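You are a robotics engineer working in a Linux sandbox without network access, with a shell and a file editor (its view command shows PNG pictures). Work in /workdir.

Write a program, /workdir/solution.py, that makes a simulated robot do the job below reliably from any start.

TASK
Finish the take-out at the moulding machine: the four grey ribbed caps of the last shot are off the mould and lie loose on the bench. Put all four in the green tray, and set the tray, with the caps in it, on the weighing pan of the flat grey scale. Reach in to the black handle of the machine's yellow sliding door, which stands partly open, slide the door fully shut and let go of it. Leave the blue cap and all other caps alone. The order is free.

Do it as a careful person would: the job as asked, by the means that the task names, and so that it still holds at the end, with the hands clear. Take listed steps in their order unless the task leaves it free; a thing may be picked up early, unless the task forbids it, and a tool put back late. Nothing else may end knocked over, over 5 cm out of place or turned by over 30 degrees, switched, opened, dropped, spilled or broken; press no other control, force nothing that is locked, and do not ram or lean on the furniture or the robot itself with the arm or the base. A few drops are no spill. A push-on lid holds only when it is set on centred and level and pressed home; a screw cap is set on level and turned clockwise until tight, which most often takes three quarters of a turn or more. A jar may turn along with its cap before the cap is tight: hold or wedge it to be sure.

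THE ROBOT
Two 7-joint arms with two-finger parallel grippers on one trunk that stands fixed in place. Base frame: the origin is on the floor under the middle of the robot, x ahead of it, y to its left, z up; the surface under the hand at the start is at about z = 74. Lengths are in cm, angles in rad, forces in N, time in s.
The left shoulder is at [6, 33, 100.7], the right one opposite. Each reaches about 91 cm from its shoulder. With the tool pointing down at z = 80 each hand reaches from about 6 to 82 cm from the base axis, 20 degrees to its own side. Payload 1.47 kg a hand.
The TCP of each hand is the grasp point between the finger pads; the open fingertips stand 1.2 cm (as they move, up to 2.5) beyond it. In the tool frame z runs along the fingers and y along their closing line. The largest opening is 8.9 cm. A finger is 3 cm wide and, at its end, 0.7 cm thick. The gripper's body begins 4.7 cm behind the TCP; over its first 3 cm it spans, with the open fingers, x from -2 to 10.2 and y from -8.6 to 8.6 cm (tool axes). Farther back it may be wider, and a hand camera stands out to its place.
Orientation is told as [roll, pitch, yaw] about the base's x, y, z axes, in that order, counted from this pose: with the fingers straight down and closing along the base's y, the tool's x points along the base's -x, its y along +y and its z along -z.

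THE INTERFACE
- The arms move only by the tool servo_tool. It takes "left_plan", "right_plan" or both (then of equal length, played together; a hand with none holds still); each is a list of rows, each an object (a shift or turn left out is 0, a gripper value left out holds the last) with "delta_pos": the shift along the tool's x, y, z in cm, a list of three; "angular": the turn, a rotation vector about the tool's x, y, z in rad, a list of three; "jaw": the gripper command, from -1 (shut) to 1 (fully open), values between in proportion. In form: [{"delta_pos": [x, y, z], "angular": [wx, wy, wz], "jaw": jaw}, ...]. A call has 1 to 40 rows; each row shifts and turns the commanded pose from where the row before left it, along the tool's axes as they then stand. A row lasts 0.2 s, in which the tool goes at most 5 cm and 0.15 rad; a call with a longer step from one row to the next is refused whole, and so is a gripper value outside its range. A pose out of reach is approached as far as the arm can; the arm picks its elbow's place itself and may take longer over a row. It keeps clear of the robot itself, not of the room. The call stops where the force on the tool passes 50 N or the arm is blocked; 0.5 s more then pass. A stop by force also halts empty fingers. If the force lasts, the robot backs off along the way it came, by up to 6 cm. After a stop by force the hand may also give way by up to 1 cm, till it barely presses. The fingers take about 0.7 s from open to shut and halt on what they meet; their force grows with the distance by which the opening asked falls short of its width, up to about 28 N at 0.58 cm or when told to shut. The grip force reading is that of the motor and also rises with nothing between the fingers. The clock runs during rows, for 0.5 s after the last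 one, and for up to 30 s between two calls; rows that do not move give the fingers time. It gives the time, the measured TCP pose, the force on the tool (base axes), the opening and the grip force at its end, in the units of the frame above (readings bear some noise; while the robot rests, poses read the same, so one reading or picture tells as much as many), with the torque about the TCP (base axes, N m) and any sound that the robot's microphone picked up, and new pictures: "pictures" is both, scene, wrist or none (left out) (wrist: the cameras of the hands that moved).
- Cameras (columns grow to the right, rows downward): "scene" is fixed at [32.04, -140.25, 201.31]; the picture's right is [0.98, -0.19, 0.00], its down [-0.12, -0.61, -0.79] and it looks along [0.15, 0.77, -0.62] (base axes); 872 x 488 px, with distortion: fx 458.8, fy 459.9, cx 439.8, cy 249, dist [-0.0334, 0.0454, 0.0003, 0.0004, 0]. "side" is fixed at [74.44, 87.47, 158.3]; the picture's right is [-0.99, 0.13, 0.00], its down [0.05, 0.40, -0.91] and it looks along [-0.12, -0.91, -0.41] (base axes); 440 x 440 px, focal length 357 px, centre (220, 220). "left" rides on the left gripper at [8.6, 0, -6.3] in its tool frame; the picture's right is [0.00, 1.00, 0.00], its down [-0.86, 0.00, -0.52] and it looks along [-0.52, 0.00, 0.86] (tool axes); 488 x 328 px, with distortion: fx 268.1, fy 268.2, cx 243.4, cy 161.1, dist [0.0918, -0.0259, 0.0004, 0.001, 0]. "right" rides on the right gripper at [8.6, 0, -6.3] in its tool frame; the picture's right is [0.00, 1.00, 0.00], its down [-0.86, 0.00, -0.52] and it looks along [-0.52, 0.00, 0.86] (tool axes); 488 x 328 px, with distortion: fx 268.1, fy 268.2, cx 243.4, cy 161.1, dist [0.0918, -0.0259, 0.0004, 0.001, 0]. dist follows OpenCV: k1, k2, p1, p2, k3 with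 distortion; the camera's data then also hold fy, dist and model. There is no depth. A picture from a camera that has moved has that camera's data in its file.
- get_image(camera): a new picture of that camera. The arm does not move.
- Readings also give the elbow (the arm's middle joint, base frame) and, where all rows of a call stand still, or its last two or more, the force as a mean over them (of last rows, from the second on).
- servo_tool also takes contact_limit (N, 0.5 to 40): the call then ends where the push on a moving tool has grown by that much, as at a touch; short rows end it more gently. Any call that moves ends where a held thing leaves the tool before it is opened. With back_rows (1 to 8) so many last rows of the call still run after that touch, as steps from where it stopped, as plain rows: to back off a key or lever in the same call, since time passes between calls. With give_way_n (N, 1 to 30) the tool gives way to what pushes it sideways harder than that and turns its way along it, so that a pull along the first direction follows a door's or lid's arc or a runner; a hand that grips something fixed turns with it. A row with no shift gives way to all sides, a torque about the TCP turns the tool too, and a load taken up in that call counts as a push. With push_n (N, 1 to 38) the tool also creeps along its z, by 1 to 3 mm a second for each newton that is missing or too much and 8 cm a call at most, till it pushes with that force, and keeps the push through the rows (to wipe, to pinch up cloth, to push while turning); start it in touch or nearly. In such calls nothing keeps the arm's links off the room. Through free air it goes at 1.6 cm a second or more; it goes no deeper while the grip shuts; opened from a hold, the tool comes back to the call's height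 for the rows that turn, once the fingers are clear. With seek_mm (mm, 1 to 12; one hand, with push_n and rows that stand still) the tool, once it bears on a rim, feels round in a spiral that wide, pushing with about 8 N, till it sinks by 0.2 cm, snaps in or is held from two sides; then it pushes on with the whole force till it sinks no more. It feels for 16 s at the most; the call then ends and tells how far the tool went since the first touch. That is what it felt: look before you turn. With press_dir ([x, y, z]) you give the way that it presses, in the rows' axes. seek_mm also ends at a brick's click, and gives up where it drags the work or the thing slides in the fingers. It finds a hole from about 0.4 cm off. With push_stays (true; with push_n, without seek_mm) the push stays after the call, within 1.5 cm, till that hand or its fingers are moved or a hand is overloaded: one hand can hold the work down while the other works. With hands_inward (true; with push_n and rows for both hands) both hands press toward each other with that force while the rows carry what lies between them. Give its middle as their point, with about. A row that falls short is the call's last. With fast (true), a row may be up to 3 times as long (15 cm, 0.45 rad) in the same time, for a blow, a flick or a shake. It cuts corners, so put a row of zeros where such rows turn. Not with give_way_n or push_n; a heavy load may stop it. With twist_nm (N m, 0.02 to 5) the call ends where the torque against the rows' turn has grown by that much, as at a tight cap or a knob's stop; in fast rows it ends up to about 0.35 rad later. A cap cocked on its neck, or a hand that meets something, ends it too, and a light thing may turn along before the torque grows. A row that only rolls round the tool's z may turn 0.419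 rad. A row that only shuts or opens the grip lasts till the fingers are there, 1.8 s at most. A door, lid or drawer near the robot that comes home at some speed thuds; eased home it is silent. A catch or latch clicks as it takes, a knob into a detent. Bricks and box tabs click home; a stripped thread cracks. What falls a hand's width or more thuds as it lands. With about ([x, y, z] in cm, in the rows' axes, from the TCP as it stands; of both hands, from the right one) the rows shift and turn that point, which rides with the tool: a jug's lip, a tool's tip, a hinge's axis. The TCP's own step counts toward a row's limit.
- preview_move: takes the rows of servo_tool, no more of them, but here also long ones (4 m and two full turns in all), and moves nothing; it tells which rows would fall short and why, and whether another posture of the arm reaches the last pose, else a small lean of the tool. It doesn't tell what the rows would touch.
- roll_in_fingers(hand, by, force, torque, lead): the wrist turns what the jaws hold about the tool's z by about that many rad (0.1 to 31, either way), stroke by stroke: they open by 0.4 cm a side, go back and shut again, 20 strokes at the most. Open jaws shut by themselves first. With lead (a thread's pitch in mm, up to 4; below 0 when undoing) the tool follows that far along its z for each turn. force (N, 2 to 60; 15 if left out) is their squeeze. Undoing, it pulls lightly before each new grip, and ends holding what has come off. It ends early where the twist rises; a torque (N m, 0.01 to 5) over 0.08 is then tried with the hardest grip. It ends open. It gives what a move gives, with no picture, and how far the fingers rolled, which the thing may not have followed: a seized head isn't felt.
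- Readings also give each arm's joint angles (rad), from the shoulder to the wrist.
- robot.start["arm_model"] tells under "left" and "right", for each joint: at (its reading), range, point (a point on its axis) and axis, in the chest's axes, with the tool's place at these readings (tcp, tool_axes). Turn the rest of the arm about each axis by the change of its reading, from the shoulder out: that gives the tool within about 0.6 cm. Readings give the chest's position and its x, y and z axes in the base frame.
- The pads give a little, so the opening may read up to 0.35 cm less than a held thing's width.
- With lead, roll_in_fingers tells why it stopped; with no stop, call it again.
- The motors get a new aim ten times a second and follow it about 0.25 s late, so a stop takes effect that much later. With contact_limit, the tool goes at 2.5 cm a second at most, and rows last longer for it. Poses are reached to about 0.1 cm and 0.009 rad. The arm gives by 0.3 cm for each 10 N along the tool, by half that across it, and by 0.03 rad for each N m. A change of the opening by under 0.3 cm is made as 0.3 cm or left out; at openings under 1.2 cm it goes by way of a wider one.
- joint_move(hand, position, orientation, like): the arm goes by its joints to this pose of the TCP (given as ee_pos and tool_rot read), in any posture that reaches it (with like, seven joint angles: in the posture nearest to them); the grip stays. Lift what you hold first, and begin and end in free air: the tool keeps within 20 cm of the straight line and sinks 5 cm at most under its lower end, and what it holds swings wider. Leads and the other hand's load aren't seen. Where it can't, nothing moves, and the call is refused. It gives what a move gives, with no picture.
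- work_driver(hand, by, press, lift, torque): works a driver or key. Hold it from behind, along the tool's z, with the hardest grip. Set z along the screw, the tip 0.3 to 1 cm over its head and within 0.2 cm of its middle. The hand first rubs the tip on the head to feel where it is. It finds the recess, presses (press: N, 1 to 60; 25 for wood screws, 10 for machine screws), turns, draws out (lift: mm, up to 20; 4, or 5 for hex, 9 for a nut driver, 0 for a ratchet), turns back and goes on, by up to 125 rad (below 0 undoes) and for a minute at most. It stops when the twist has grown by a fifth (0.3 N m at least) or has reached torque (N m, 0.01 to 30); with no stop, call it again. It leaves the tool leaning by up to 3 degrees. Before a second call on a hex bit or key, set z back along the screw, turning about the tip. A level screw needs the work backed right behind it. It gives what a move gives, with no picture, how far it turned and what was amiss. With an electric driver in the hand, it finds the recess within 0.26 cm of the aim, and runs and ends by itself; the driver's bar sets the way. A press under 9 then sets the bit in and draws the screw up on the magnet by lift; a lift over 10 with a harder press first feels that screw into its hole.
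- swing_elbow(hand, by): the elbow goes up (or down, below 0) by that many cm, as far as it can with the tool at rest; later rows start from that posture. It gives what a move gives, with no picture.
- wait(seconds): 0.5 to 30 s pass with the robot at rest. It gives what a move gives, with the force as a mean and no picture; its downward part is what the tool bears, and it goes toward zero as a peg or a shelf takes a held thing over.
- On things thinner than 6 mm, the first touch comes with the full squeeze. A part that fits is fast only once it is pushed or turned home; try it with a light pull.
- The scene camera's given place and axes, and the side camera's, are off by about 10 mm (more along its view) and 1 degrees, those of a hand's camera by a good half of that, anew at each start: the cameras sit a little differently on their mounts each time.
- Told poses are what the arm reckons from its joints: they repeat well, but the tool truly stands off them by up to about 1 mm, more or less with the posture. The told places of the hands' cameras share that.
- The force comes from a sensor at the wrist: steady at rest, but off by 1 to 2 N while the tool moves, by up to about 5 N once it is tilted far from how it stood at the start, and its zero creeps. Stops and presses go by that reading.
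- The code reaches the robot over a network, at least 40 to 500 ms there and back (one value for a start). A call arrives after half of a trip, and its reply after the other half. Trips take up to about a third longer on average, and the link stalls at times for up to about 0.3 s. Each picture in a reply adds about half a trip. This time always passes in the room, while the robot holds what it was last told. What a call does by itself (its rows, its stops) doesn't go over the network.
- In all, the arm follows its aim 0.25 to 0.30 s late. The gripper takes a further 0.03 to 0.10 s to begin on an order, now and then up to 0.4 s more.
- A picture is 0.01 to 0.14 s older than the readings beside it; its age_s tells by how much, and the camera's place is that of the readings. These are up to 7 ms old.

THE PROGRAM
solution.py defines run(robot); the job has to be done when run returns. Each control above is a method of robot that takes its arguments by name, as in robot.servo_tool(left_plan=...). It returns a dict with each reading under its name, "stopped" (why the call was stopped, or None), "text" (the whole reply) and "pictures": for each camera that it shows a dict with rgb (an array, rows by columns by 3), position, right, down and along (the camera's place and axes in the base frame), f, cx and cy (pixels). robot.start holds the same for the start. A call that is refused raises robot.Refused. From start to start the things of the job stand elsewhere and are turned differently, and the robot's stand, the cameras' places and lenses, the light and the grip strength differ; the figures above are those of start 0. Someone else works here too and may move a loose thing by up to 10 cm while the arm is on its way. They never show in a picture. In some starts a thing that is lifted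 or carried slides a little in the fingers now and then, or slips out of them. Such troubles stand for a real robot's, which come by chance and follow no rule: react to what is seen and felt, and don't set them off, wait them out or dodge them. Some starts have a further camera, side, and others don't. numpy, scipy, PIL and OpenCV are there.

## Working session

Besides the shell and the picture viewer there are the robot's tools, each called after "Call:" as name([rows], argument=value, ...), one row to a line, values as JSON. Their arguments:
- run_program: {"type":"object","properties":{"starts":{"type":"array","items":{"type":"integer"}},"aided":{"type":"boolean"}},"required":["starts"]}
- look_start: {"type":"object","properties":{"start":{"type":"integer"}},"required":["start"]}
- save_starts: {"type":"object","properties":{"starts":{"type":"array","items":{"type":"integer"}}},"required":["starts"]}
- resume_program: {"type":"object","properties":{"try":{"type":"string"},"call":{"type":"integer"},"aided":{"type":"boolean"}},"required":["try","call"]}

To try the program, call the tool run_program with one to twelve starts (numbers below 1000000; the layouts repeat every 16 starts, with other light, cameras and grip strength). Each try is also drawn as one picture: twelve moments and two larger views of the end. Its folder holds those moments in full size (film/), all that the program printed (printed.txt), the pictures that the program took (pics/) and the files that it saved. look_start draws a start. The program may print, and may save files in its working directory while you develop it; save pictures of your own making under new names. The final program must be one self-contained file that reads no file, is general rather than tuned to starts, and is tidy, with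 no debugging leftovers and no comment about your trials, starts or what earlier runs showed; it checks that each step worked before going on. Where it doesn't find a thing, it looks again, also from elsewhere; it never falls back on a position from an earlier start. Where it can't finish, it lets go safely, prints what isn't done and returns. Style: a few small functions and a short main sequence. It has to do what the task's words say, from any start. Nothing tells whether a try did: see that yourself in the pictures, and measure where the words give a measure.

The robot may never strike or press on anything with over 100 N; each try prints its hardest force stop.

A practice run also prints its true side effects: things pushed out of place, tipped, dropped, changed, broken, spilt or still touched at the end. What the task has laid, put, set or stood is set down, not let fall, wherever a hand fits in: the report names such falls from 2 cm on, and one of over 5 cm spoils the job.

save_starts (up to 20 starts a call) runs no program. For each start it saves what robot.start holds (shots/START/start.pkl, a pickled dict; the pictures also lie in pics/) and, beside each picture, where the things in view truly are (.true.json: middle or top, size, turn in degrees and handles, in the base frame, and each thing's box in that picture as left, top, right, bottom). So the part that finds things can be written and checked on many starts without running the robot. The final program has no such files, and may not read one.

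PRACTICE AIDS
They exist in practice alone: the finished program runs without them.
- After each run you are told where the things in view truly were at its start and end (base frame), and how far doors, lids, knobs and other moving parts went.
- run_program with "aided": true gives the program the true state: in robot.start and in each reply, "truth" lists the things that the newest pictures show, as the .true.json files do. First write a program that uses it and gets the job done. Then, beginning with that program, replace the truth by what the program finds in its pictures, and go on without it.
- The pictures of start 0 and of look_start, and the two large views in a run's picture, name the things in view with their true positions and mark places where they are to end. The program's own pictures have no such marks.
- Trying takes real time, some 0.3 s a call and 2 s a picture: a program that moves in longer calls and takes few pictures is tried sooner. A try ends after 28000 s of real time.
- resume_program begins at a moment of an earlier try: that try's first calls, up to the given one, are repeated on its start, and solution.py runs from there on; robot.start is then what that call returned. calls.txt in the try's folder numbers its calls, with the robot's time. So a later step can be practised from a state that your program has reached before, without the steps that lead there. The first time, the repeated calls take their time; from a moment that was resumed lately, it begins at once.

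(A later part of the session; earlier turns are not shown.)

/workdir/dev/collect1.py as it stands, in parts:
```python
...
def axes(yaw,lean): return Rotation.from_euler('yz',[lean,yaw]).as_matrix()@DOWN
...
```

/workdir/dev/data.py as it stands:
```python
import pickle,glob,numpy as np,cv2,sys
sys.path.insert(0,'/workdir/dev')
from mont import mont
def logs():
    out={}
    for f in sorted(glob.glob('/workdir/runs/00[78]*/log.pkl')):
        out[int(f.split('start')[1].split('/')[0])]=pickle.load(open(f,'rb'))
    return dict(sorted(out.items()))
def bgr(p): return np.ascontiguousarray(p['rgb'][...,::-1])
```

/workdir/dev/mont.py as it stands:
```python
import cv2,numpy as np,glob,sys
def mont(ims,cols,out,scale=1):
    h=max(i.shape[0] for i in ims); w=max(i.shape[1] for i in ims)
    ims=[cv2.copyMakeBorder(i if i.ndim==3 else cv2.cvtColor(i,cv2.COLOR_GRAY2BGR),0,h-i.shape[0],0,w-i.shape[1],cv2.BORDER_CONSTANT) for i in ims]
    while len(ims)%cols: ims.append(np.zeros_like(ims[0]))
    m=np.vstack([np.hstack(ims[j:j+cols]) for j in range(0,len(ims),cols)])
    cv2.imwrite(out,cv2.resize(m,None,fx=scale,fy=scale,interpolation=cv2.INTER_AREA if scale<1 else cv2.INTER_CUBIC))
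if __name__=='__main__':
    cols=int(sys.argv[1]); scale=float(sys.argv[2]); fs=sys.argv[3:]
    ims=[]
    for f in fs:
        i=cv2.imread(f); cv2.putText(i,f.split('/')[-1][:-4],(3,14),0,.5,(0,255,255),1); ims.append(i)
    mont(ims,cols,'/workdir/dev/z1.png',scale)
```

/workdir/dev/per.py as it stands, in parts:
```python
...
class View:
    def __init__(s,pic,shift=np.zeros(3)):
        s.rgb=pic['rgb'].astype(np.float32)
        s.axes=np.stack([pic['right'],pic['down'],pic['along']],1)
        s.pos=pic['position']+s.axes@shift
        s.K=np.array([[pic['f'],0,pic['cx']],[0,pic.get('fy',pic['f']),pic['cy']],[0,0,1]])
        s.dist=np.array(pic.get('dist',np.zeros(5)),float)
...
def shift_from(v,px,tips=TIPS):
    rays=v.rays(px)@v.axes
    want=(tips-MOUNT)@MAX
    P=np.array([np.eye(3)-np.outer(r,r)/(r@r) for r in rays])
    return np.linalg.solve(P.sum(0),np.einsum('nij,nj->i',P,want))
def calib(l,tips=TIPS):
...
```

View /workdir/dev/z1.png

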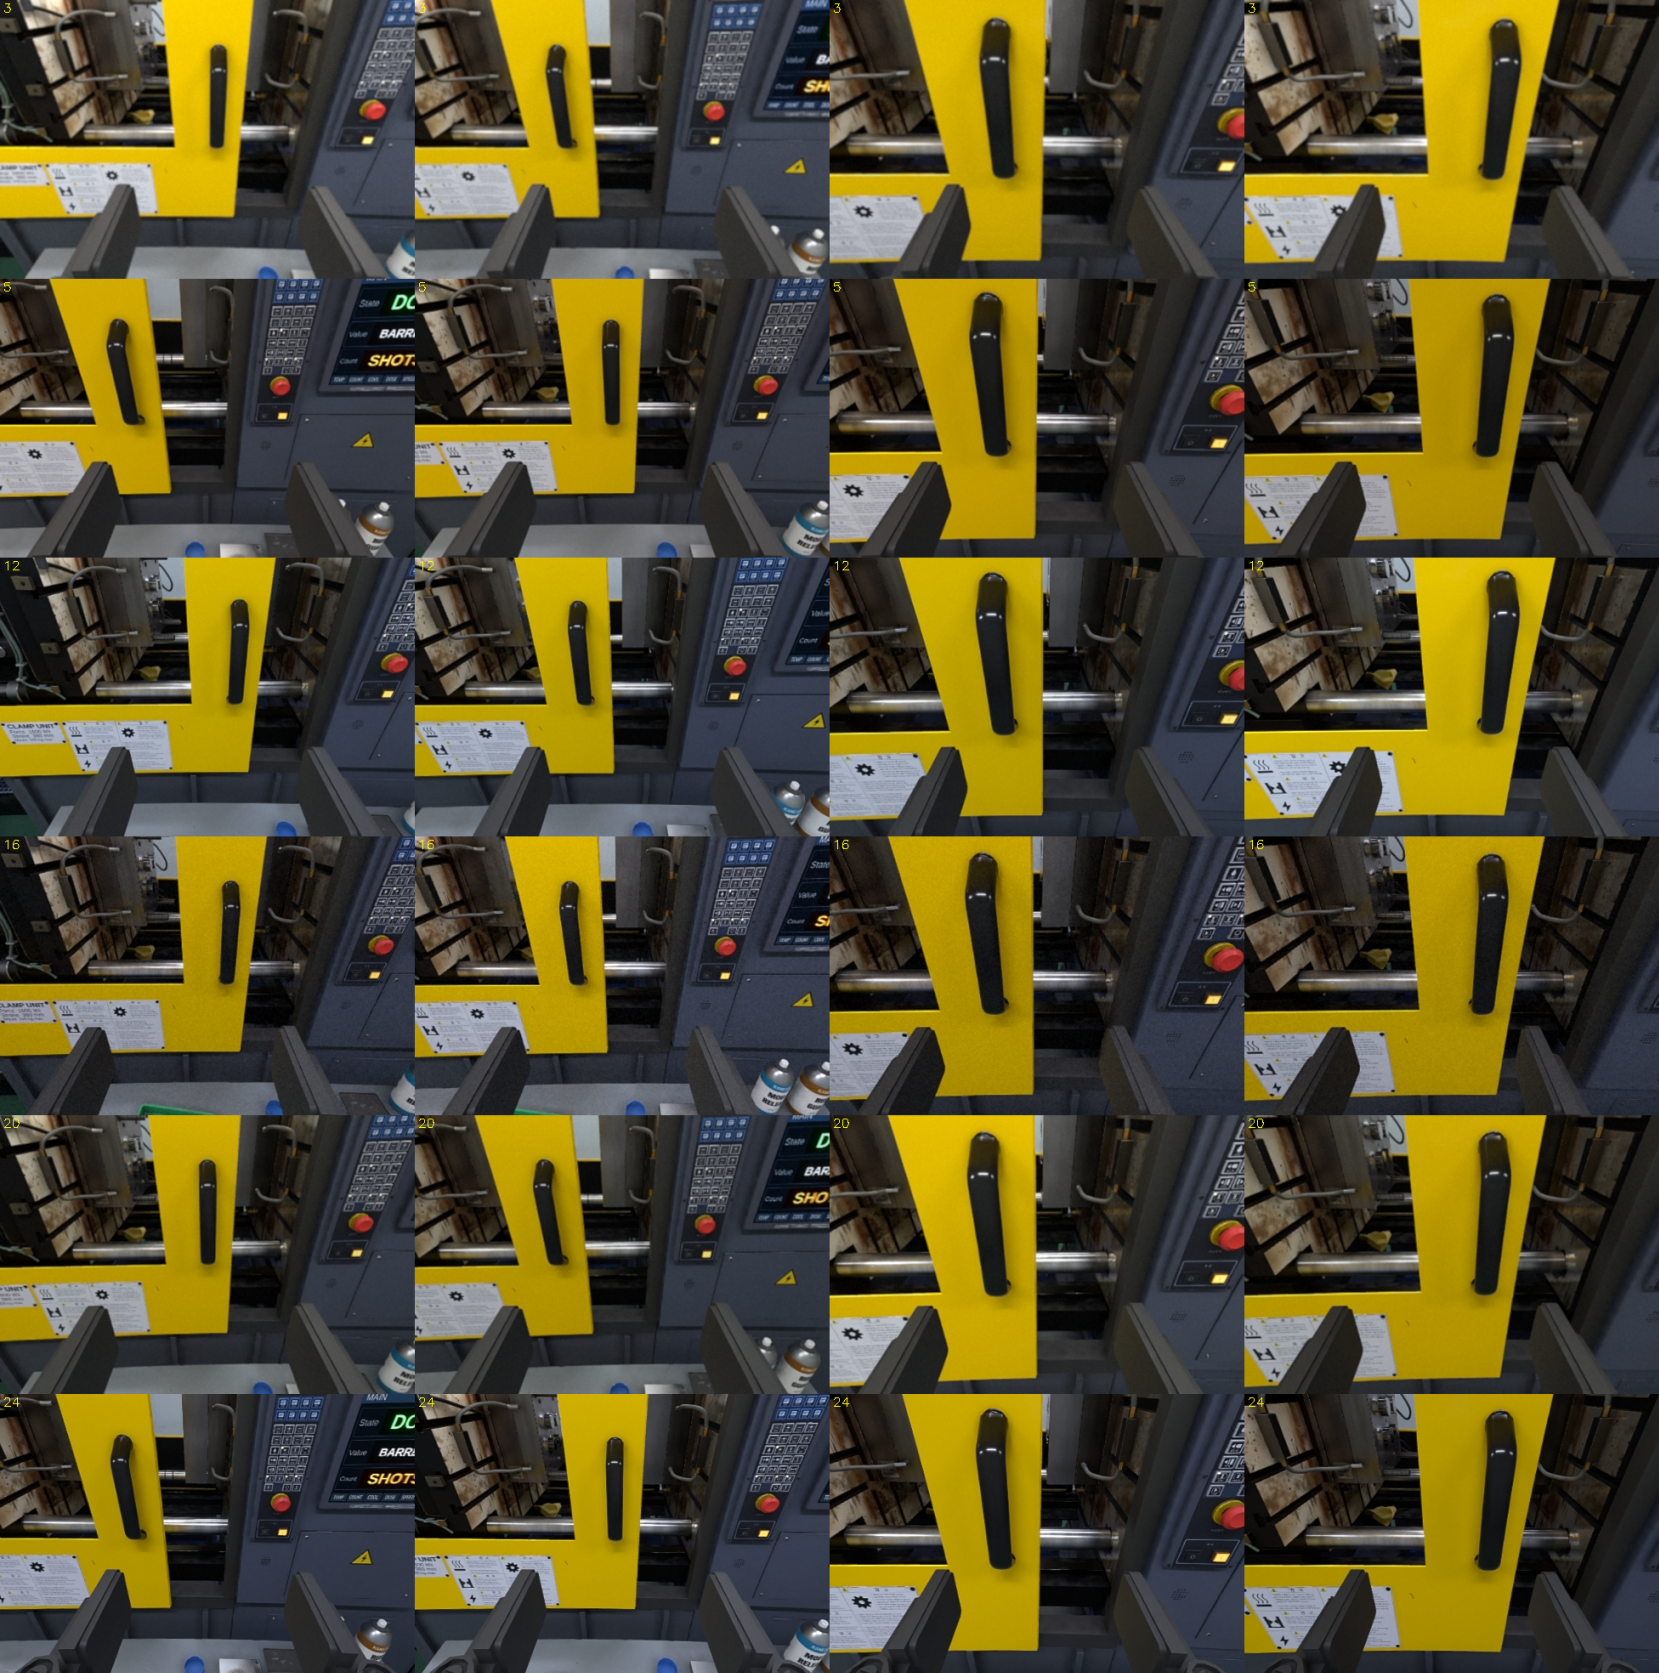

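```bash
cd /workdir && cat > solution.py <<'E'
"""Shut the machine's door, put the four grey caps in the green tray and set the tray on the scale.

All things are found with the hand cameras. Lengths are in cm. A place on the bench is a complex
number x + iy; a hand pose is [x, y, z, yaw, lean], with lean as the turn about the closing line.
"""
from collections import namedtuple
from itertools import product

import cv2
import numpy as np
from scipy.ndimage import binary_fill_holes, maximum_filter
from scipy.spatial import cKDTree
from scipy.spatial.transform import Rotation

PI = np.pi
BENCH = 74.0
CAP_COUNT, CAP_RADIUS, CAP_HEIGHT = 4, 2.9, 2.6
TRAY_SIZE, TRAY_HEIGHT, TRAY_FLOOR = (29.0, 21.0), 3.5, 0.3
SCALE_SIZE, SCALE_TOP = (21.7, 16.7), BENCH + 1.8
DISPLAY, TARE_KEY = -8.6, -8.6 - 5.5j  # in the scale's axes
TRAY_ON_PAN = 4.2  # the tray's middle in the scale's axes: over the pan and clear of the tare key
OPEN = 8.9
OPEN_TIPS = np.array([[1.37, -4.8, 1.25], [1.37, 4.8, 1.25]])  # the edges that the hand camera sees
LOOK_DOWN = 0.545  # the lean at which the hand camera looks straight down
CELL = 0.2
GRID = np.arange(12, 90, CELL)[:, None] + 1j * np.arange(-88, 88, CELL)

Thing = namedtuple("Thing", "middle heading level")  # heading has length 1; level is the height of its foot


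class Setback(Exception):
    """A step did not go as planned."""


# ---------------------------------------------------------------- geometry

def xy(places):
    return np.stack([np.real(places), np.imag(places)], -1)


def tool_axes(yaw, lean):
    return Rotation.from_euler("yz", [lean, yaw]).as_matrix() @ np.diag([-1.0, 1.0, -1.0])


def raised(pose, by):
    return pose + [0, 0, by, 0, 0]


def fingertip(gap):
    """How far the fingertips stand beyond the TCP."""
    return np.interp(gap, [3.0, 5.8, 7.5, OPEN], [2.55, 2.23, 1.8, 1.3])


def circle(radius, middle=0):
    """Points and outward normals, one per millimetre."""
    normals = np.exp(2j * PI * np.arange(0, 1, 0.1 / (2 * PI * radius)))
    return middle + radius * normals, normals


def rectangle(size, middle=0, corner=0.0):
    """Points and outward normals, one per millimetre, without the rounded corners."""
    sides = [(normal * (out / 2 + 1j * np.arange(corner - span / 2, span / 2 - corner, 0.1)), normal)
             for normal, (out, span) in zip((1, 1j, -1, -1j), (size, size[::-1]) * 2)]
    return middle + np.hstack([p for p, _ in sides]), np.hstack([np.full(len(p), n) for p, n in sides])


def within(thing, size, places, margin=0.0):
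    local = (places - thing.middle) / thing.heading
    return (abs(local.real) < size[0] / 2 - margin) & (abs(local.imag) < size[1] / 2 - margin)


# ---------------------------------------------------------------- seeing

class View:
    """A hand camera's picture; shift is the error of the camera's told place, in its own axes."""

    def __init__(self, picture, shift, fingers=()):
        self.rgb = cv2.GaussianBlur(np.float32(picture["rgb"]), (0, 0), 0.8)
        self.axes = np.stack([picture["right"], picture["down"], picture["along"]], 1)
        self.position = picture["position"] + self.axes @ shift
        self.lens = np.array([[picture["f"], 0, picture["cx"]],
                              [0, picture.get("fy", picture["f"]), picture["cy"]], [0, 0, 1.0]])
        self.dist = np.float64(picture.get("dist", np.zeros(5)))
        self.free = np.ones(self.rgb.shape[:2], np.float32)
        for corners in fingers:
            cv2.fillConvexPoly(self.free, cv2.convexHull(np.int32(self.project(corners - shift))), 0)
        self.remaps = {}

    def project(self, points):
        """Pixels of points that are given in the camera's axes."""
        flat = points[..., :2] / np.maximum(points[..., 2:], 1e-3)
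        r2 = np.minimum((flat ** 2).sum(-1, keepdims=True), 1.5)
        return flat * (1 + self.dist[0] * r2 + self.dist[1] * r2 ** 2) * np.diag(self.lens)[:2] + self.lens[:2, 2]

    def rays(self, pixels):
        """Unit rays through pixels, in the camera's axes."""
        flat = cv2.undistortPoints(np.float64(pixels).reshape(-1, 1, 2), self.lens, self.dist)[:, 0]
        rays = np.c_[flat, np.ones(len(flat))]
        return rays / np.linalg.norm(rays, axis=1, keepdims=True)

    def flatten(self, image, z):
        """The image laid on GRID at height z; zero where the camera sees nothing of it."""
        if z not in self.remaps:
            points = np.dstack([xy(GRID), np.full(GRID.shape, z)])
            self.remaps[z] = np.float32(self.project((points - self.position) @ self.axes))
        image = np.float32(image) * (self.free if image.ndim == 2 else self.free[..., None])
        image = cv2.GaussianBlur(image, (0, 0), 0.35 * CELL * self.lens[0, 0] / (self.position[2] - z))
        return cv2.remap(image, self.remaps[z], None, cv2.INTER_LINEAR)

    def edges(self, z):
        """Edges on GRID at height z: the size (0 to 1) is the strength, the angle twice the normal's."""
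        shade = np.log(self.rgb + 20)
        edge = ((cv2.Sobel(shade, -1, 1, 0) + 1j * cv2.Sobel(shade, -1, 0, 1)) ** 2).sum(-1)
        edge = self.flatten(xy(edge / (abs(edge) + 9 * np.median(abs(edge)) + 1e-6)), z) @ [1, 1j]
        along_x, along_y = (np.real(step * np.sqrt(edge).conj()) for step in np.gradient(self.remaps[z] @ [1, 1j]))
        return abs(edge) * np.exp(2j * np.arctan2(along_y, along_x))

    def green(self, z):
        """On GRID at height z: 1 where it is green, -1 where it is not."""
        r, g, b = np.moveaxis(self.rgb, 2, 0)
        return self.flatten(np.where((g > 1.3 * r) & (g > 1.15 * b), 1, -1), z)


def stitch(views, layer, z):
    """One layer of several views, each place taken mostly from the nearest camera that sees it."""
    weights = [(v.flatten(v.free, z) > 0.99) / (1 + abs(GRID - complex(*v.position[:2])) / 30) ** 16 for v in views]
    return sum(w * layer(v, z) for v, w in zip(views, weights)) / (sum(weights) + 1e-30)


def match(field, points, weights):
    """For each cell, the field's mean agreement with weighted points laid round it."""
    reach = int(abs(xy(points)).max() / CELL) + 1
    kernel = np.zeros((2 * reach + 1, 2 * reach + 1), complex)
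    np.add.at(kernel, tuple(np.round(xy(points) / CELL).astype(int).T + reach), weights / len(points))
    return sum(cv2.filter2D(np.float32(part(field)), -1, np.float32(part(kernel)), borderType=cv2.BORDER_CONSTANT)
               for part in (np.real, np.imag) if part(kernel).any())


def fit(field, pattern, sweep):
    """The best score, middle and heading of pattern(heading), for turns up to sweep degrees."""
    left, top, width, height = cv2.boundingRect(np.uint8(field != 0))
    window = np.s_[top:top + height + 1, left:left + width + 1]

    def best_at(degrees):
        scores = match(field[window], *pattern(np.exp(1j * np.radians(degrees))))
        return scores.max(), degrees, GRID[window].flat[scores.argmax()]

    rough = max(map(best_at, range(0, sweep, 4)))[1]
    score, degrees, middle = max(map(best_at, rough + np.arange(-3, 3.1, 0.5)), key=lambda result: result[0])
    return score, middle, np.exp(1j * np.radians(degrees))


def tray_pattern(heading):
    """Green just inside the rim, and none just outside."""
    points, normals = rectangle(TRAY_SIZE, corner=0.6)
    offsets = np.array([[-0.9], [-0.5], [-0.1], [0.3], [0.7], [1.1]])
    return ((points + offsets * normals) * heading).ravel(), np.repeat(-np.sign(offsets), len(points))


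def scale_pattern(heading):
    """The edges of the body, the display and the tare key."""
    parts = [rectangle(SCALE_SIZE, corner=1.8)] + [rectangle((2.4, 6.0), DISPLAY), circle(0.9, TARE_KEY)] * 2
    points, normals = np.hstack(parts) * heading
    return points, normals ** 2


def find_tray(views, level, least=0.45):
    score, middle, heading = fit(stitch(views, View.green, level + TRAY_HEIGHT), tray_pattern, 180)
    if score < least:
        raise Setback("the tray is not in sight")
    return Thing(middle, heading, level)


def find_scale(views):
    score, middle, heading = fit(stitch(views, View.edges, SCALE_TOP), scale_pattern, 360)
    if score < 0.3:
        raise Setback("the scale is not in sight")
    return Thing(middle, heading, BENCH)


def cap_scores(view, level):
    """How much each cell looks like the middle of a grey cap: a rim, a foot, and no wider ring."""
    def ring(edges, radius):
        points, normals = circle(radius)
        return match(edges, points, normals ** 2)

    rim = view.edges(level + CAP_HEIGHT)
    scores = 0.6 * ring(rim, 2.7) + 0.4 * ring(view.edges(level), 2.6) - 0.6 * np.maximum(ring(rim, 4.5), 0)
    coloured = view.rgb.max(-1) > 1.7 * view.rgb.min(-1) + 5
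    return scores * (cv2.blur(view.flatten(coloured, level + CAP_HEIGHT), (15, 15)) < 0.5)


def find_caps(views, level, least=0.25):
    """The places of the caps that stand at this level, the clearest first."""
    scores = np.max([cap_scores(view, level) for view in views], 0)
    peaks = (scores > least) & (scores == maximum_filter(scores, 25))
    caps = []
    for place in GRID[peaks][np.argsort(-scores[peaks])]:
        if all(abs(place - cap) > 5 for cap in caps):
            caps.append(place)
    return caps


def find_fingertips(opened, shut):
    """The pixels of the two open fingertips, from two views that differ only in the jaws."""
    darker = np.log((shut.rgb + 15) / (opened.rgb + 15)).max(-1) > 0.25
    _, labels, stats, middles = cv2.connectedComponentsWithStats(
        cv2.morphologyEx(np.uint8(darker), cv2.MORPH_OPEN, np.ones((5, 5))))
    tips = []
    for side in (-1, 1):
        blobs = [k for k in range(1, len(stats)) if stats[k, 4] > 400 and (middles[k, 0] - opened.lens[0, 2]) * side > 0]
        if not blobs:
            return None
        rows, columns = np.nonzero(labels == min(blobs, key=lambda k: stats[k, 1]))
        tips.append([columns[rows < rows.min() + 5].mean(), rows.min()])
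    return tips


def meet(points, rays):
    """The point nearest to all the lines that run through points along unit rays."""
    across = np.array([np.eye(len(ray)) - np.outer(ray, ray) for ray in rays])
    return np.linalg.solve(across.sum(0), np.einsum("nij,nj->i", across, points))


def handle_ray(view):
    """The ray to the grip of the handle, which is the tall dark island in the yellow door, or None."""
    r, g, b = np.moveaxis(view.rgb, 2, 0)
    yellow = (np.minimum(r, g) > 1.8 * b + 25) & (g > 0.6 * r) & (r > 0.8 * g)
    count, labels, stats, _ = cv2.connectedComponentsWithStats(np.uint8(binary_fill_holes(yellow) & ~yellow))
    bars = [k for k in range(1, count)
            if stats[k, 3] > max(50, 2 * stats[k, 2]) and np.median(r[labels == k]) < 0.5 * np.median(r[yellow])]
    if not bars:
        return None
    rows, columns = np.nonzero(labels == max(bars, key=lambda k: stats[k, 4]))
    grip = abs((rows - rows.min()) / np.ptp(rows) - 0.68) < 0.12
    return view.axes @ view.rays([columns[grip].mean(), rows[grip].mean()])[0]


def locate_handle(sightings):
    """The handle's place from (camera position, ray) pairs; the bar is upright."""
    origins, rays = map(np.array, zip(*sightings))
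    rays = rays / np.linalg.norm(rays[:, :2], axis=1, keepdims=True)
    place = meet(origins[:, :2], rays[:, :2])
    return np.append(place, np.mean(origins[:, 2] + rays[:, 2] * np.linalg.norm(place - origins[:, :2], axis=1)))
E
cat > dev/t7.py <<'E'
import sys,time; sys.path.insert(0,'/workdir')
from data import *; from solution import *
import per
L=logs()
def fingers(gap):
    tip=fingertip(gap)+.2; out=[]
    for side in (-1,1):
        P=np.array([[x,side*(gap/2+y),z] for x in (-1.7,1.7) for y,z in ((-.15,tip),(1,tip),(-.15,-4),(4,-4))])
        out.append((P-per.MOUNT)@per.MAX)
    return out
def views(l):
    C={}
    for a,b in ((5,4),(7,6)):
        o,s=View(l[a]['pic'],np.zeros(3)),View(l[b]['pic'],np.zeros(3))
        C[l[a]['hand']]=meet((OPEN_TIPS-per.MOUNT)@per.MAX,o.rays(find_fingertips(o,s)))
    return [View(e['pic'],C[e['hand']],fingers(e['width'])) for e in l]
if __name__=='__main__':
  ims=[]
  for s,l in L.items():
    V=views(l); T=l[-1]['truth']; t0=time.time()
    for k in (4,5,9):
        i=bgr(l[k]['pic']); i[V[k].free==0,2]=150; ims.append(i)
    tr=T['green cap tray']; tc=complex(*tr['centre'][:2]); sc=complex(*T['bench scale']['centre'][:2])
    caps=np.array([complex(*t['centre'][:2]) for n,t in T.items() if 'moulded cap' in n])
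    o=[]
    for vs in (V[:8],V[8:9]):
        q,m,h=fit(stitch(vs,View.green,77.5),tray_pattern,180); o.append('T %.2f %.1f %.1f°'%(q,abs(m-tc),(np.degrees(np.angle(h))-tr['yaw']+90)%180-90))
    for vs in (V[:8],[v for v,e in zip(V,l) if e['tag']=='scale']):
        q,m,h=fit(stitch(vs,View.edges,75.8),scale_pattern,360); o.append('S %.2f %.1f %.1f°'%(q,abs(m-sc),np.degrees(np.angle(h))))
    S=np.max([cap_scores(v,74.) for v in V[:8]],0)
    for c in find_caps(V[:8],74.,.1)[:6]:
        d=abs(caps-c).min(); o.append('%.2f %s'%(S[GRID==c][0],'ok%.1f'%d if d<3 else '(%d,%d)'%(c.real,c.imag-sc.imag)))
    H=np.array(T['yellow safety door']['handles'][0])
    for tag in ('doorfar','doornear'):
        o.append(str((locate_handle([(v.position,handle_ray(v)) for v,e in zip(V,l) if e['tag']==tag])-H).round(1)))
    print(s,*o,'%.0fs'%(time.time()-t0),sep='|')
  mont(ims[:12],3,'z1.png',.8)
E
cd dev && time python3 t7.py
```

```text
1|T 0.75 0.5 0.5°|T 0.89 0.1 0.5°|S 0.75 0.3 0.0°|S 0.69 0.0 0.0°|0.60 ok0.7|0.58 ok0.7|0.53 ok0.2|0.48 ok0.4|0.30 (42,6)|0.28 (71,28)|[ 0.5 -0.1 -0.7]|[ 0.2 -0.1  0. ]|6s
3|T 0.79 0.2 0.0°|T 0.89 0.4 -0.5°|S 0.70 0.4 0.0°|S 0.76 0.3 0.0°|0.67 ok0.3|0.65 ok0.7|0.53 ok1.1|0.48 ok0.7|0.33 (33,102)|0.33 (30,116)|[ 0.3 -0.4 -0.9]|[-0.  -0.2 -0.1]|6s
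5|T 0.74 0.1 0.0°|T 0.85 0.1 0.0°|S 0.70 0.0 0.0°|S 0.82 0.0 0.0°|0.76 ok0.3|0.71 ok0.4|0.63 ok0.1|0.61 ok0.3|0.39 (42,6)|0.30 (42,-5)|[ 0.5  0.1 -0.8]|[ 0.7  0.1 -0.4]|6s
7|T 0.74 0.2 1.0°|T 0.90 0.2 1.5°|S 0.74 0.4 1.0°|S 0.76 0.2 1.0°|0.80 ok0.4|0.71 ok0.8|0.52 (33,101)|0.50 ok0.8|0.43 ok1.6|0.34 (30,114)|[ 0.5  0.  -0.7]|[ 0.1 -0.1  0.1]|6s
10|T 0.76 0.2 -0.5°|T 0.91 0.1 0.5°|S 0.72 0.2 0.5°|S 0.76 0.2 0.5°|0.65 (33,96)|0.64 ok0.2|0.63 ok0.2|0.54 ok0.9|0.44 ok0.3|0.35 (29,123)|[ 0.1  0.1 -1.1]|[ 0.1  0.1 -0.3]|6s
11|T 0.85 0.7 0.5°|T 0.95 0.5 0.5°|S 0.64 0.4 -0.5°|S 0.87 0.3 0.0°|0.70 ok0.1|0.61 ok0.9|0.57 ok1.0|0.46 ok0.4|0.29 (75,48)|0.29 (42,5)|[ 0.6 -0.6 -0.6]|[ 0.5 -0.5  0. ]|6s
12|T 0.83 0.6 0.5°|T 0.87 0.3 1.0°|S 0.79 0.6 0.0°|S 0.84 0.3 0.0°|0.71 ok0.6|0.70 ok0.9|0.47 ok0.6|0.36 ok0.5|0.35 (31,119)|0.35 (61,89)|[ 0.3 -0.3 -0.4]|[ 0.  -0.1  0.4]|6s
14|T 0.80 0.5 -0.5°|T 0.85 0.5 0.0°|S 0.76 0.8 0.0°|S 0.75 0.6 -0.5°|0.71 ok1.2|0.70 ok0.2|0.63 ok1.7|0.59 ok0.8|0.35 (43,6)|0.28 (31,88)|[ 0.4  0.3 -0.1]|[0.3 0.3 0.3]|6s
15|T 0.75 0.2 0.5°|T 0.89 0.1 0.5°|S 0.74 0.3 1.0°|S 0.85 0.0 0.0°|0.63 ok0.5|0.61 ok0.9|0.61 ok0.1|0.59 ok0.4|0.32 (42,6)|0.31 (35,-40)|[ 0.4  0.1 -0.9]|[ 0.1 -0.  -0. ]|6s
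16|T 0.60 0.3 0.5°|T 0.91 0.3 0.0°|S 0.72 0.6 0.0°|S 0.72 0.3 0.0°|0.77 ok0.6|0.51 ok0.6|0.46 ok0.3|0.40 (60,90)|0.40 ok1.0|0.36 (38,100)|[ 0.5  0.4 -0.6]|[0.2 0.2 0.1]|6s
20|T 0.75 0.9 0.0°|T 0.88 0.4 0.0°|S 0.78 0.8 1.0°|S 0.77 0.4 0.5°|0.78 ok0.7|0.63 ok0.4|0.61 ok0.5|0.55 ok0.4|0.42 (33,102)|0.34 (30,88)|[ 0.   0.5 -1.1]|[-0.1  0.2 -0.1]|6s
24|T 0.83 0.2 -0.5°|T 0.96 0.2 -0.5°|S 0.80 0.2 0.0°|S 0.78 0.2 -1.0°|0.68 ok0.4|0.61 ok0.3|0.56 ok0.8|0.54 ok0.6|0.32 (42,5)|0.28 (74,48)|[ 0.5 -0.2 -0.8]|[ 0.3 -0.2 -0.2]|6s
29|T 0.86 0.3 0.0°|T 0.93 0.3 0.0°|S 0.77 0.2 0.0°|S 0.62 0.0 -0.5°|0.79 ok0.1|0.61 ok0.8|0.60 (33,96)|0.50 ok1.0|0.46 ok0.6|0.30 (31,112)|[ 0.3 -0.2 -1.2]|[ 0.5 -0.1 -0.6]|6s
real	1m14.967s
user	1m15.587s
sys	0m0.716s
```

View /workdir/dev/z1.png

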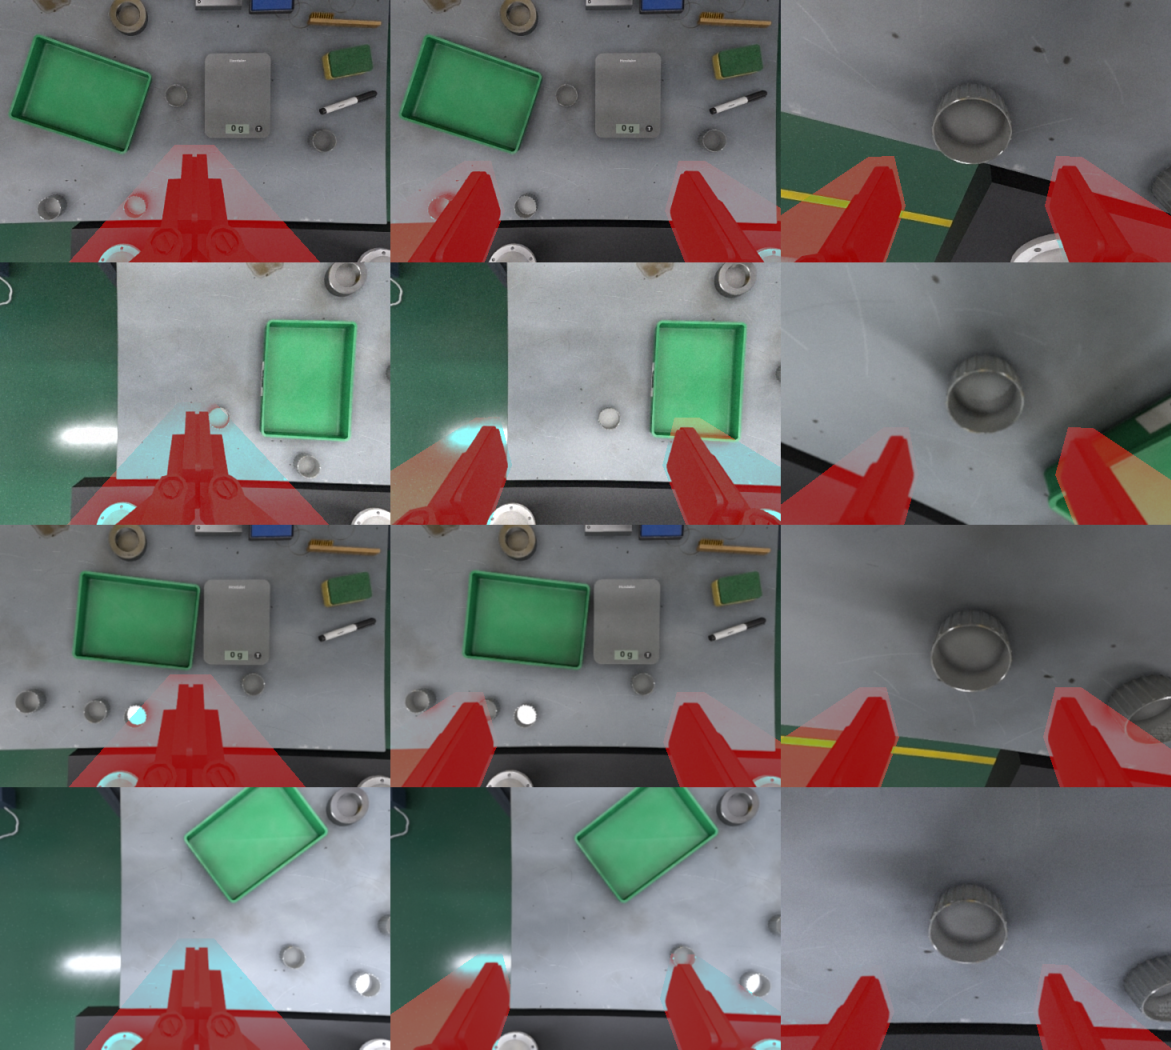

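```bash
cd /workdir/dev && sed -i 's/for x in (-1.7,1.7) for y,z in ((-.15,tip),(1,tip),(-.15,-4),(4,-4))/for x in (-1.5,1.5) for y,z in ((-.1,tip),(.8,tip),(-.1,-4),(2.2,-4))/' t7.py && cat > t8.py <<'E'
from t7 import *
import pickle
def arcs(edges,radius):
    p,n=circle(radius); q=np.round(np.angle(n)/(PI/2))%4
    return np.array([match(edges,p[q==k],n[q==k]**2) for k in range(4)])
def variants(v,level):
    rim=v.edges(level+2.6); A=.6*arcs(rim,2.7)+.4*arcs(v.edges(level),2.6); O=np.maximum(arcs(rim,4.5),0)
    Od=np.maximum(np.max([arcs(rim,r).mean(0) for r in (4.2,4.5)],0),0)
    col=v.rgb.max(-1)>1.7*v.rgb.min(-1)+5; ok=cv2.blur(v.flatten(col,level+2.6),(15,15))<.5
    Om=np.sort(O,0)[1]
    return np.array([A.mean(0)-.6*O.mean(0),A.min(0),A.min(0)-.6*Om,(A.min(0)+A.mean(0))/2-.8*Om,(A.min(0)+A.mean(0))/2-O.min(0)])*ok
def peaks(S):
    pk=(S>.05)&(S==maximum_filter(S,41)); return list(zip(S[pk],GRID[pk]))
if __name__=='__main__':
  R=[[],[]]
  for s,l in L.items():
    V=views(l); T=l[-1]['truth']; sc=complex(*T['bench scale']['centre'][:2])
    caps=np.array([complex(*t['centre'][:2]) for n,t in T.items() if 'moulded cap' in n])
    SS=np.max([variants(v,74.) for v in V[:8]],0); o=[]
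    for S in SS:
        P=peaks(S); good=[max([q for q,c in P if abs(c-k)<2.5],default=0) for k in caps]; bad=max((q,c.real,c.imag) for q,c in P if abs(caps-c).min()>4)
        o.append('%.2f/%.2f(%d,%d)'%(min(good),bad[0],bad[1],bad[2]-sc.imag))
    print(s,*o,sep=' | ')
    o=[]
    SS=[(variants(v,74.),complex(*e['pose'][:2])) for v,e in zip(V,l) if e['tag']=='cap']
    for k in range(5):
        g=[];b=[];d=[]
        for S,c0 in SS:
            P=peaks(S[k]); kk=caps[abs(caps-c0).argmin()]
            q,c=max(((q,c) for q,c in P if abs(c-c0)<3),key=lambda t:t[0],default=(0,0)); g.append(q); d.append(abs(c-kk)); b+= [q for q,c in P if abs(caps-c).min()>4 and abs(c-c0)<14]
        o.append('%.2f e%.1f/%.2f'%(min(g),max(d),max(b,default=0)))
    print('   hover',*o,sep=' | ')
E
time python3 t8.py
```

```text
1 | 0.48/0.29(42,6) | 0.50/0.42(70,29) | 0.47/0.34(71,27) | 0.50/0.34(71,27) | 0.51/0.44(71,29)
   hover | 0.45 e0.1/0.17 | 0.32 e0.1/0.00 | 0.32 e0.1/0.00 | 0.39 e0.1/0.08 | 0.39 e0.1/0.08
3 | 0.47/0.33(33,102) | 0.37/0.47(70,26) | 0.36/0.26(71,29) | 0.42/0.29(71,29) | 0.43/0.35(71,29)
   hover | 0.45 e0.1/0.24 | 0.42 e0.1/0.06 | 0.42 e0.1/0.06 | 0.46 e0.1/0.11 | 0.46 e0.1/0.11
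5 | 0.61/0.34(42,6) | 0.57/0.41(71,27) | 0.53/0.34(71,27) | 0.57/0.36(70,26) | 0.63/0.44(71,27)
   hover | 0.52 e0.1/0.15 | 0.46 e0.1/0.00 | 0.46 e0.1/0.00 | 0.50 e0.1/0.08 | 0.50 e0.1/0.08
7 | 0.43/0.52(33,101) | 0.53/0.43(33,100) | 0.43/0.43(33,100) | 0.42/0.45(33,100) | 0.47/0.45(33,100)
   hover | 0.47 e0.2/0.16 | 0.41 e0.2/0.07 | 0.41 e0.2/0.07 | 0.46 e0.2/0.13 | 0.46 e0.2/0.13
10 | 0.44/0.65(33,96) | 0.44/0.45(33,96) | 0.37/0.45(33,96) | 0.45/0.55(33,96) | 0.48/0.55(33,96)
   hover | 0.46 e0.1/0.10 | 0.37 e0.2/0.00 | 0.37 e0.2/0.00 | 0.43 e0.1/0.06 | 0.43 e0.1/0.06
11 | 0.45/0.29(75,48) | 0.40/0.47(71,26) | 0.38/0.36(71,26) | 0.47/0.37(71,26) | 0.48/0.49(71,27)
   hover | 0.46 e0.2/0.20 | 0.42 e0.1/0.10 | 0.42 e0.1/0.10 | 0.49 e0.1/0.13 | 0.49 e0.1/0.13
12 | 0.36/0.34(61,89) | 0.37/0.45(70,26) | 0.31/0.36(70,26) | 0.35/0.34(70,26) | 0.38/0.39(71,26)
   hover | 0.55 e0.1/0.20 | 0.48 e0.2/0.00 | 0.48 e0.2/0.00 | 0.53 e0.2/0.07 | 0.53 e0.2/0.08
14 | 0.57/0.33(43,6) | 0.54/0.27(70,28) | 0.51/0.23(71,29) | 0.54/0.24(71,29) | 0.58/0.35(70,28)
   hover | 0.44 e0.2/0.16 | 0.43 e0.1/0.00 | 0.42 e0.1/0.00 | 0.44 e0.1/0.11 | 0.44 e0.1/0.11
15 | 0.59/0.31(42,6) | 0.64/0.42(70,30) | 0.55/0.29(70,27) | 0.56/0.34(70,27) | 0.67/0.36(70,29)
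   hover | 0.45 e0.2/0.13 | 0.43 e0.2/0.09 | 0.43 e0.2/0.09 | 0.46 e0.2/0.07 | 0.46 e0.2/0.07
16 | 0.39/0.39(60,90) | 0.33/0.37(70,27) | 0.31/0.27(70,28) | 0.34/0.31(38,101) | 0.38/0.35(70,28)
   hover | 0.38 e0.3/0.16 | 0.28 e0.2/0.14 | 0.28 e0.2/0.14 | 0.34 e0.2/0.15 | 0.34 e0.2/0.15
20 | 0.53/0.42(33,102) | 0.60/0.36(70,28) | 0.49/0.28(70,27) | 0.47/0.29(33,102) | 0.61/0.31(70,27)
   hover | 0.50 e0.1/0.18 | 0.46 e0.2/0.00 | 0.45 e0.2/0.00 | 0.48 e0.1/0.08 | 0.48 e0.1/0.08
24 | 0.54/0.29(42,5) | 0.61/0.45(70,26) | 0.46/0.25(70,26) | 0.45/0.33(70,26) | 0.63/0.37(70,28)
   hover | 0.50 e0.2/0.16 | 0.41 e0.1/0.13 | 0.41 e0.1/0.13 | 0.47 e0.2/0.08 | 0.47 e0.1/0.08
29 | 0.45/0.59(33,96) | 0.57/0.43(33,96) | 0.47/0.41(33,96) | 0.47/0.49(33,96) | 0.54/0.50(33,96)
   hover | 0.46 e0.3/0.14 | 0.36 e0.3/0.00 | 0.36 e0.3/0.00 | 0.42 e0.2/0.05 | 0.42 e0.2/0.05
real	1m20.736s
user	1m20.554s
sys	0m0.984s
```

```bash
cd /workdir/dev && cat > t9.py <<'E'
from t8 import *
ims=[]
for s,l in L.items():
    V=views(l); T=l[-1]['truth']
    caps=np.array([complex(*t['centre'][:2]) for n,t in T.items() if 'moulded cap' in n]); g=complex(*T['cup gauge']['centre'][:2])
    W=[];S=[]
    for v in V[:8]:
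        rim=v.edges(76.6); A=.6*arcs(rim,2.7)+.4*arcs(v.edges(74.),2.6); S.append((A.mean(0)+A.min(0))/2)
        W.append([arcs(v.edges(76.),r).mean(0) for r in (4.0,4.3,4.6)])
    W=np.max(W,0); S=np.array(S)
    print(s,'gauge',[round(float(w[abs(GRID-g)<3].max()),2) for w in W],'caps',[round(float(max(w[abs(GRID-c)<3].max() for c in caps)),2) for w in W],'score',[round(float(S[:,abs(GRID-c)<2.5].max()),2) for c in caps])
    for c in caps:
        q=S[:,abs(GRID-c)<2.5].max(1)
        if q.max()<.53:
            i,j=np.unravel_index(abs(GRID-c).argmin(),GRID.shape)
            for k in np.argsort(-q)[:2]:
                ims.append(np.uint8(V[k].flatten(V[k].rgb,76.6)[i-35:i+36,j-35:j+36,::-1])[::-1,::-1]); ims.append(np.uint8(255*abs(V[k].edges(76.6))[i-35:i+36,j-35:j+36])[::-1,::-1].copy())
mont(ims,8,'z1.png',2.5)
E
time python3 t9.py
```

```text
1 gauge [0.68, 0.68, 0.7] caps [0.53, 0.45, 0.4] score [0.65, 0.72, 0.55, 0.58]
3 gauge [0.77, 0.9, 0.92] caps [0.55, 0.47, 0.44] score [0.66, 0.67, 0.43, 0.69]
5 gauge [0.73, 0.76, 0.76] caps [0.54, 0.46, 0.38] score [0.81, 0.67, 0.76, 0.64]
7 gauge [0.73, 0.85, 0.94] caps [0.58, 0.48, 0.4] score [0.84, 0.79, 0.64, 0.55]
10 gauge [0.71, 0.9, 0.98] caps [0.52, 0.45, 0.4] score [0.65, 0.71, 0.49, 0.71]
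11 gauge [0.65, 0.64, 0.68] caps [0.54, 0.44, 0.39] score [0.61, 0.75, 0.66, 0.48]
12 gauge [0.75, 0.75, 0.77] caps [0.53, 0.43, 0.37] score [0.79, 0.58, 0.71, 0.43]
14 gauge [0.62, 0.67, 0.69] caps [0.52, 0.4, 0.42] score [0.64, 0.78, 0.58, 0.72]
15 gauge [0.74, 0.76, 0.77] caps [0.57, 0.51, 0.49] score [0.72, 0.74, 0.67, 0.71]
16 gauge [0.71, 0.74, 0.81] caps [0.58, 0.54, 0.44] score [0.6, 0.78, 0.61, 0.38]
20 gauge [0.74, 0.88, 0.84] caps [0.56, 0.43, 0.39] score [0.61, 0.73, 0.73, 0.7]
24 gauge [0.73, 0.77, 0.78] caps [0.61, 0.53, 0.46] score [0.73, 0.73, 0.77, 0.63]
29 gauge [0.73, 0.93, 0.97] caps [0.55, 0.46, 0.38] score [0.59, 0.74, 0.6, 0.73]
real	1m1.041s
user	1m1.534s
sys	0m0.460s
```

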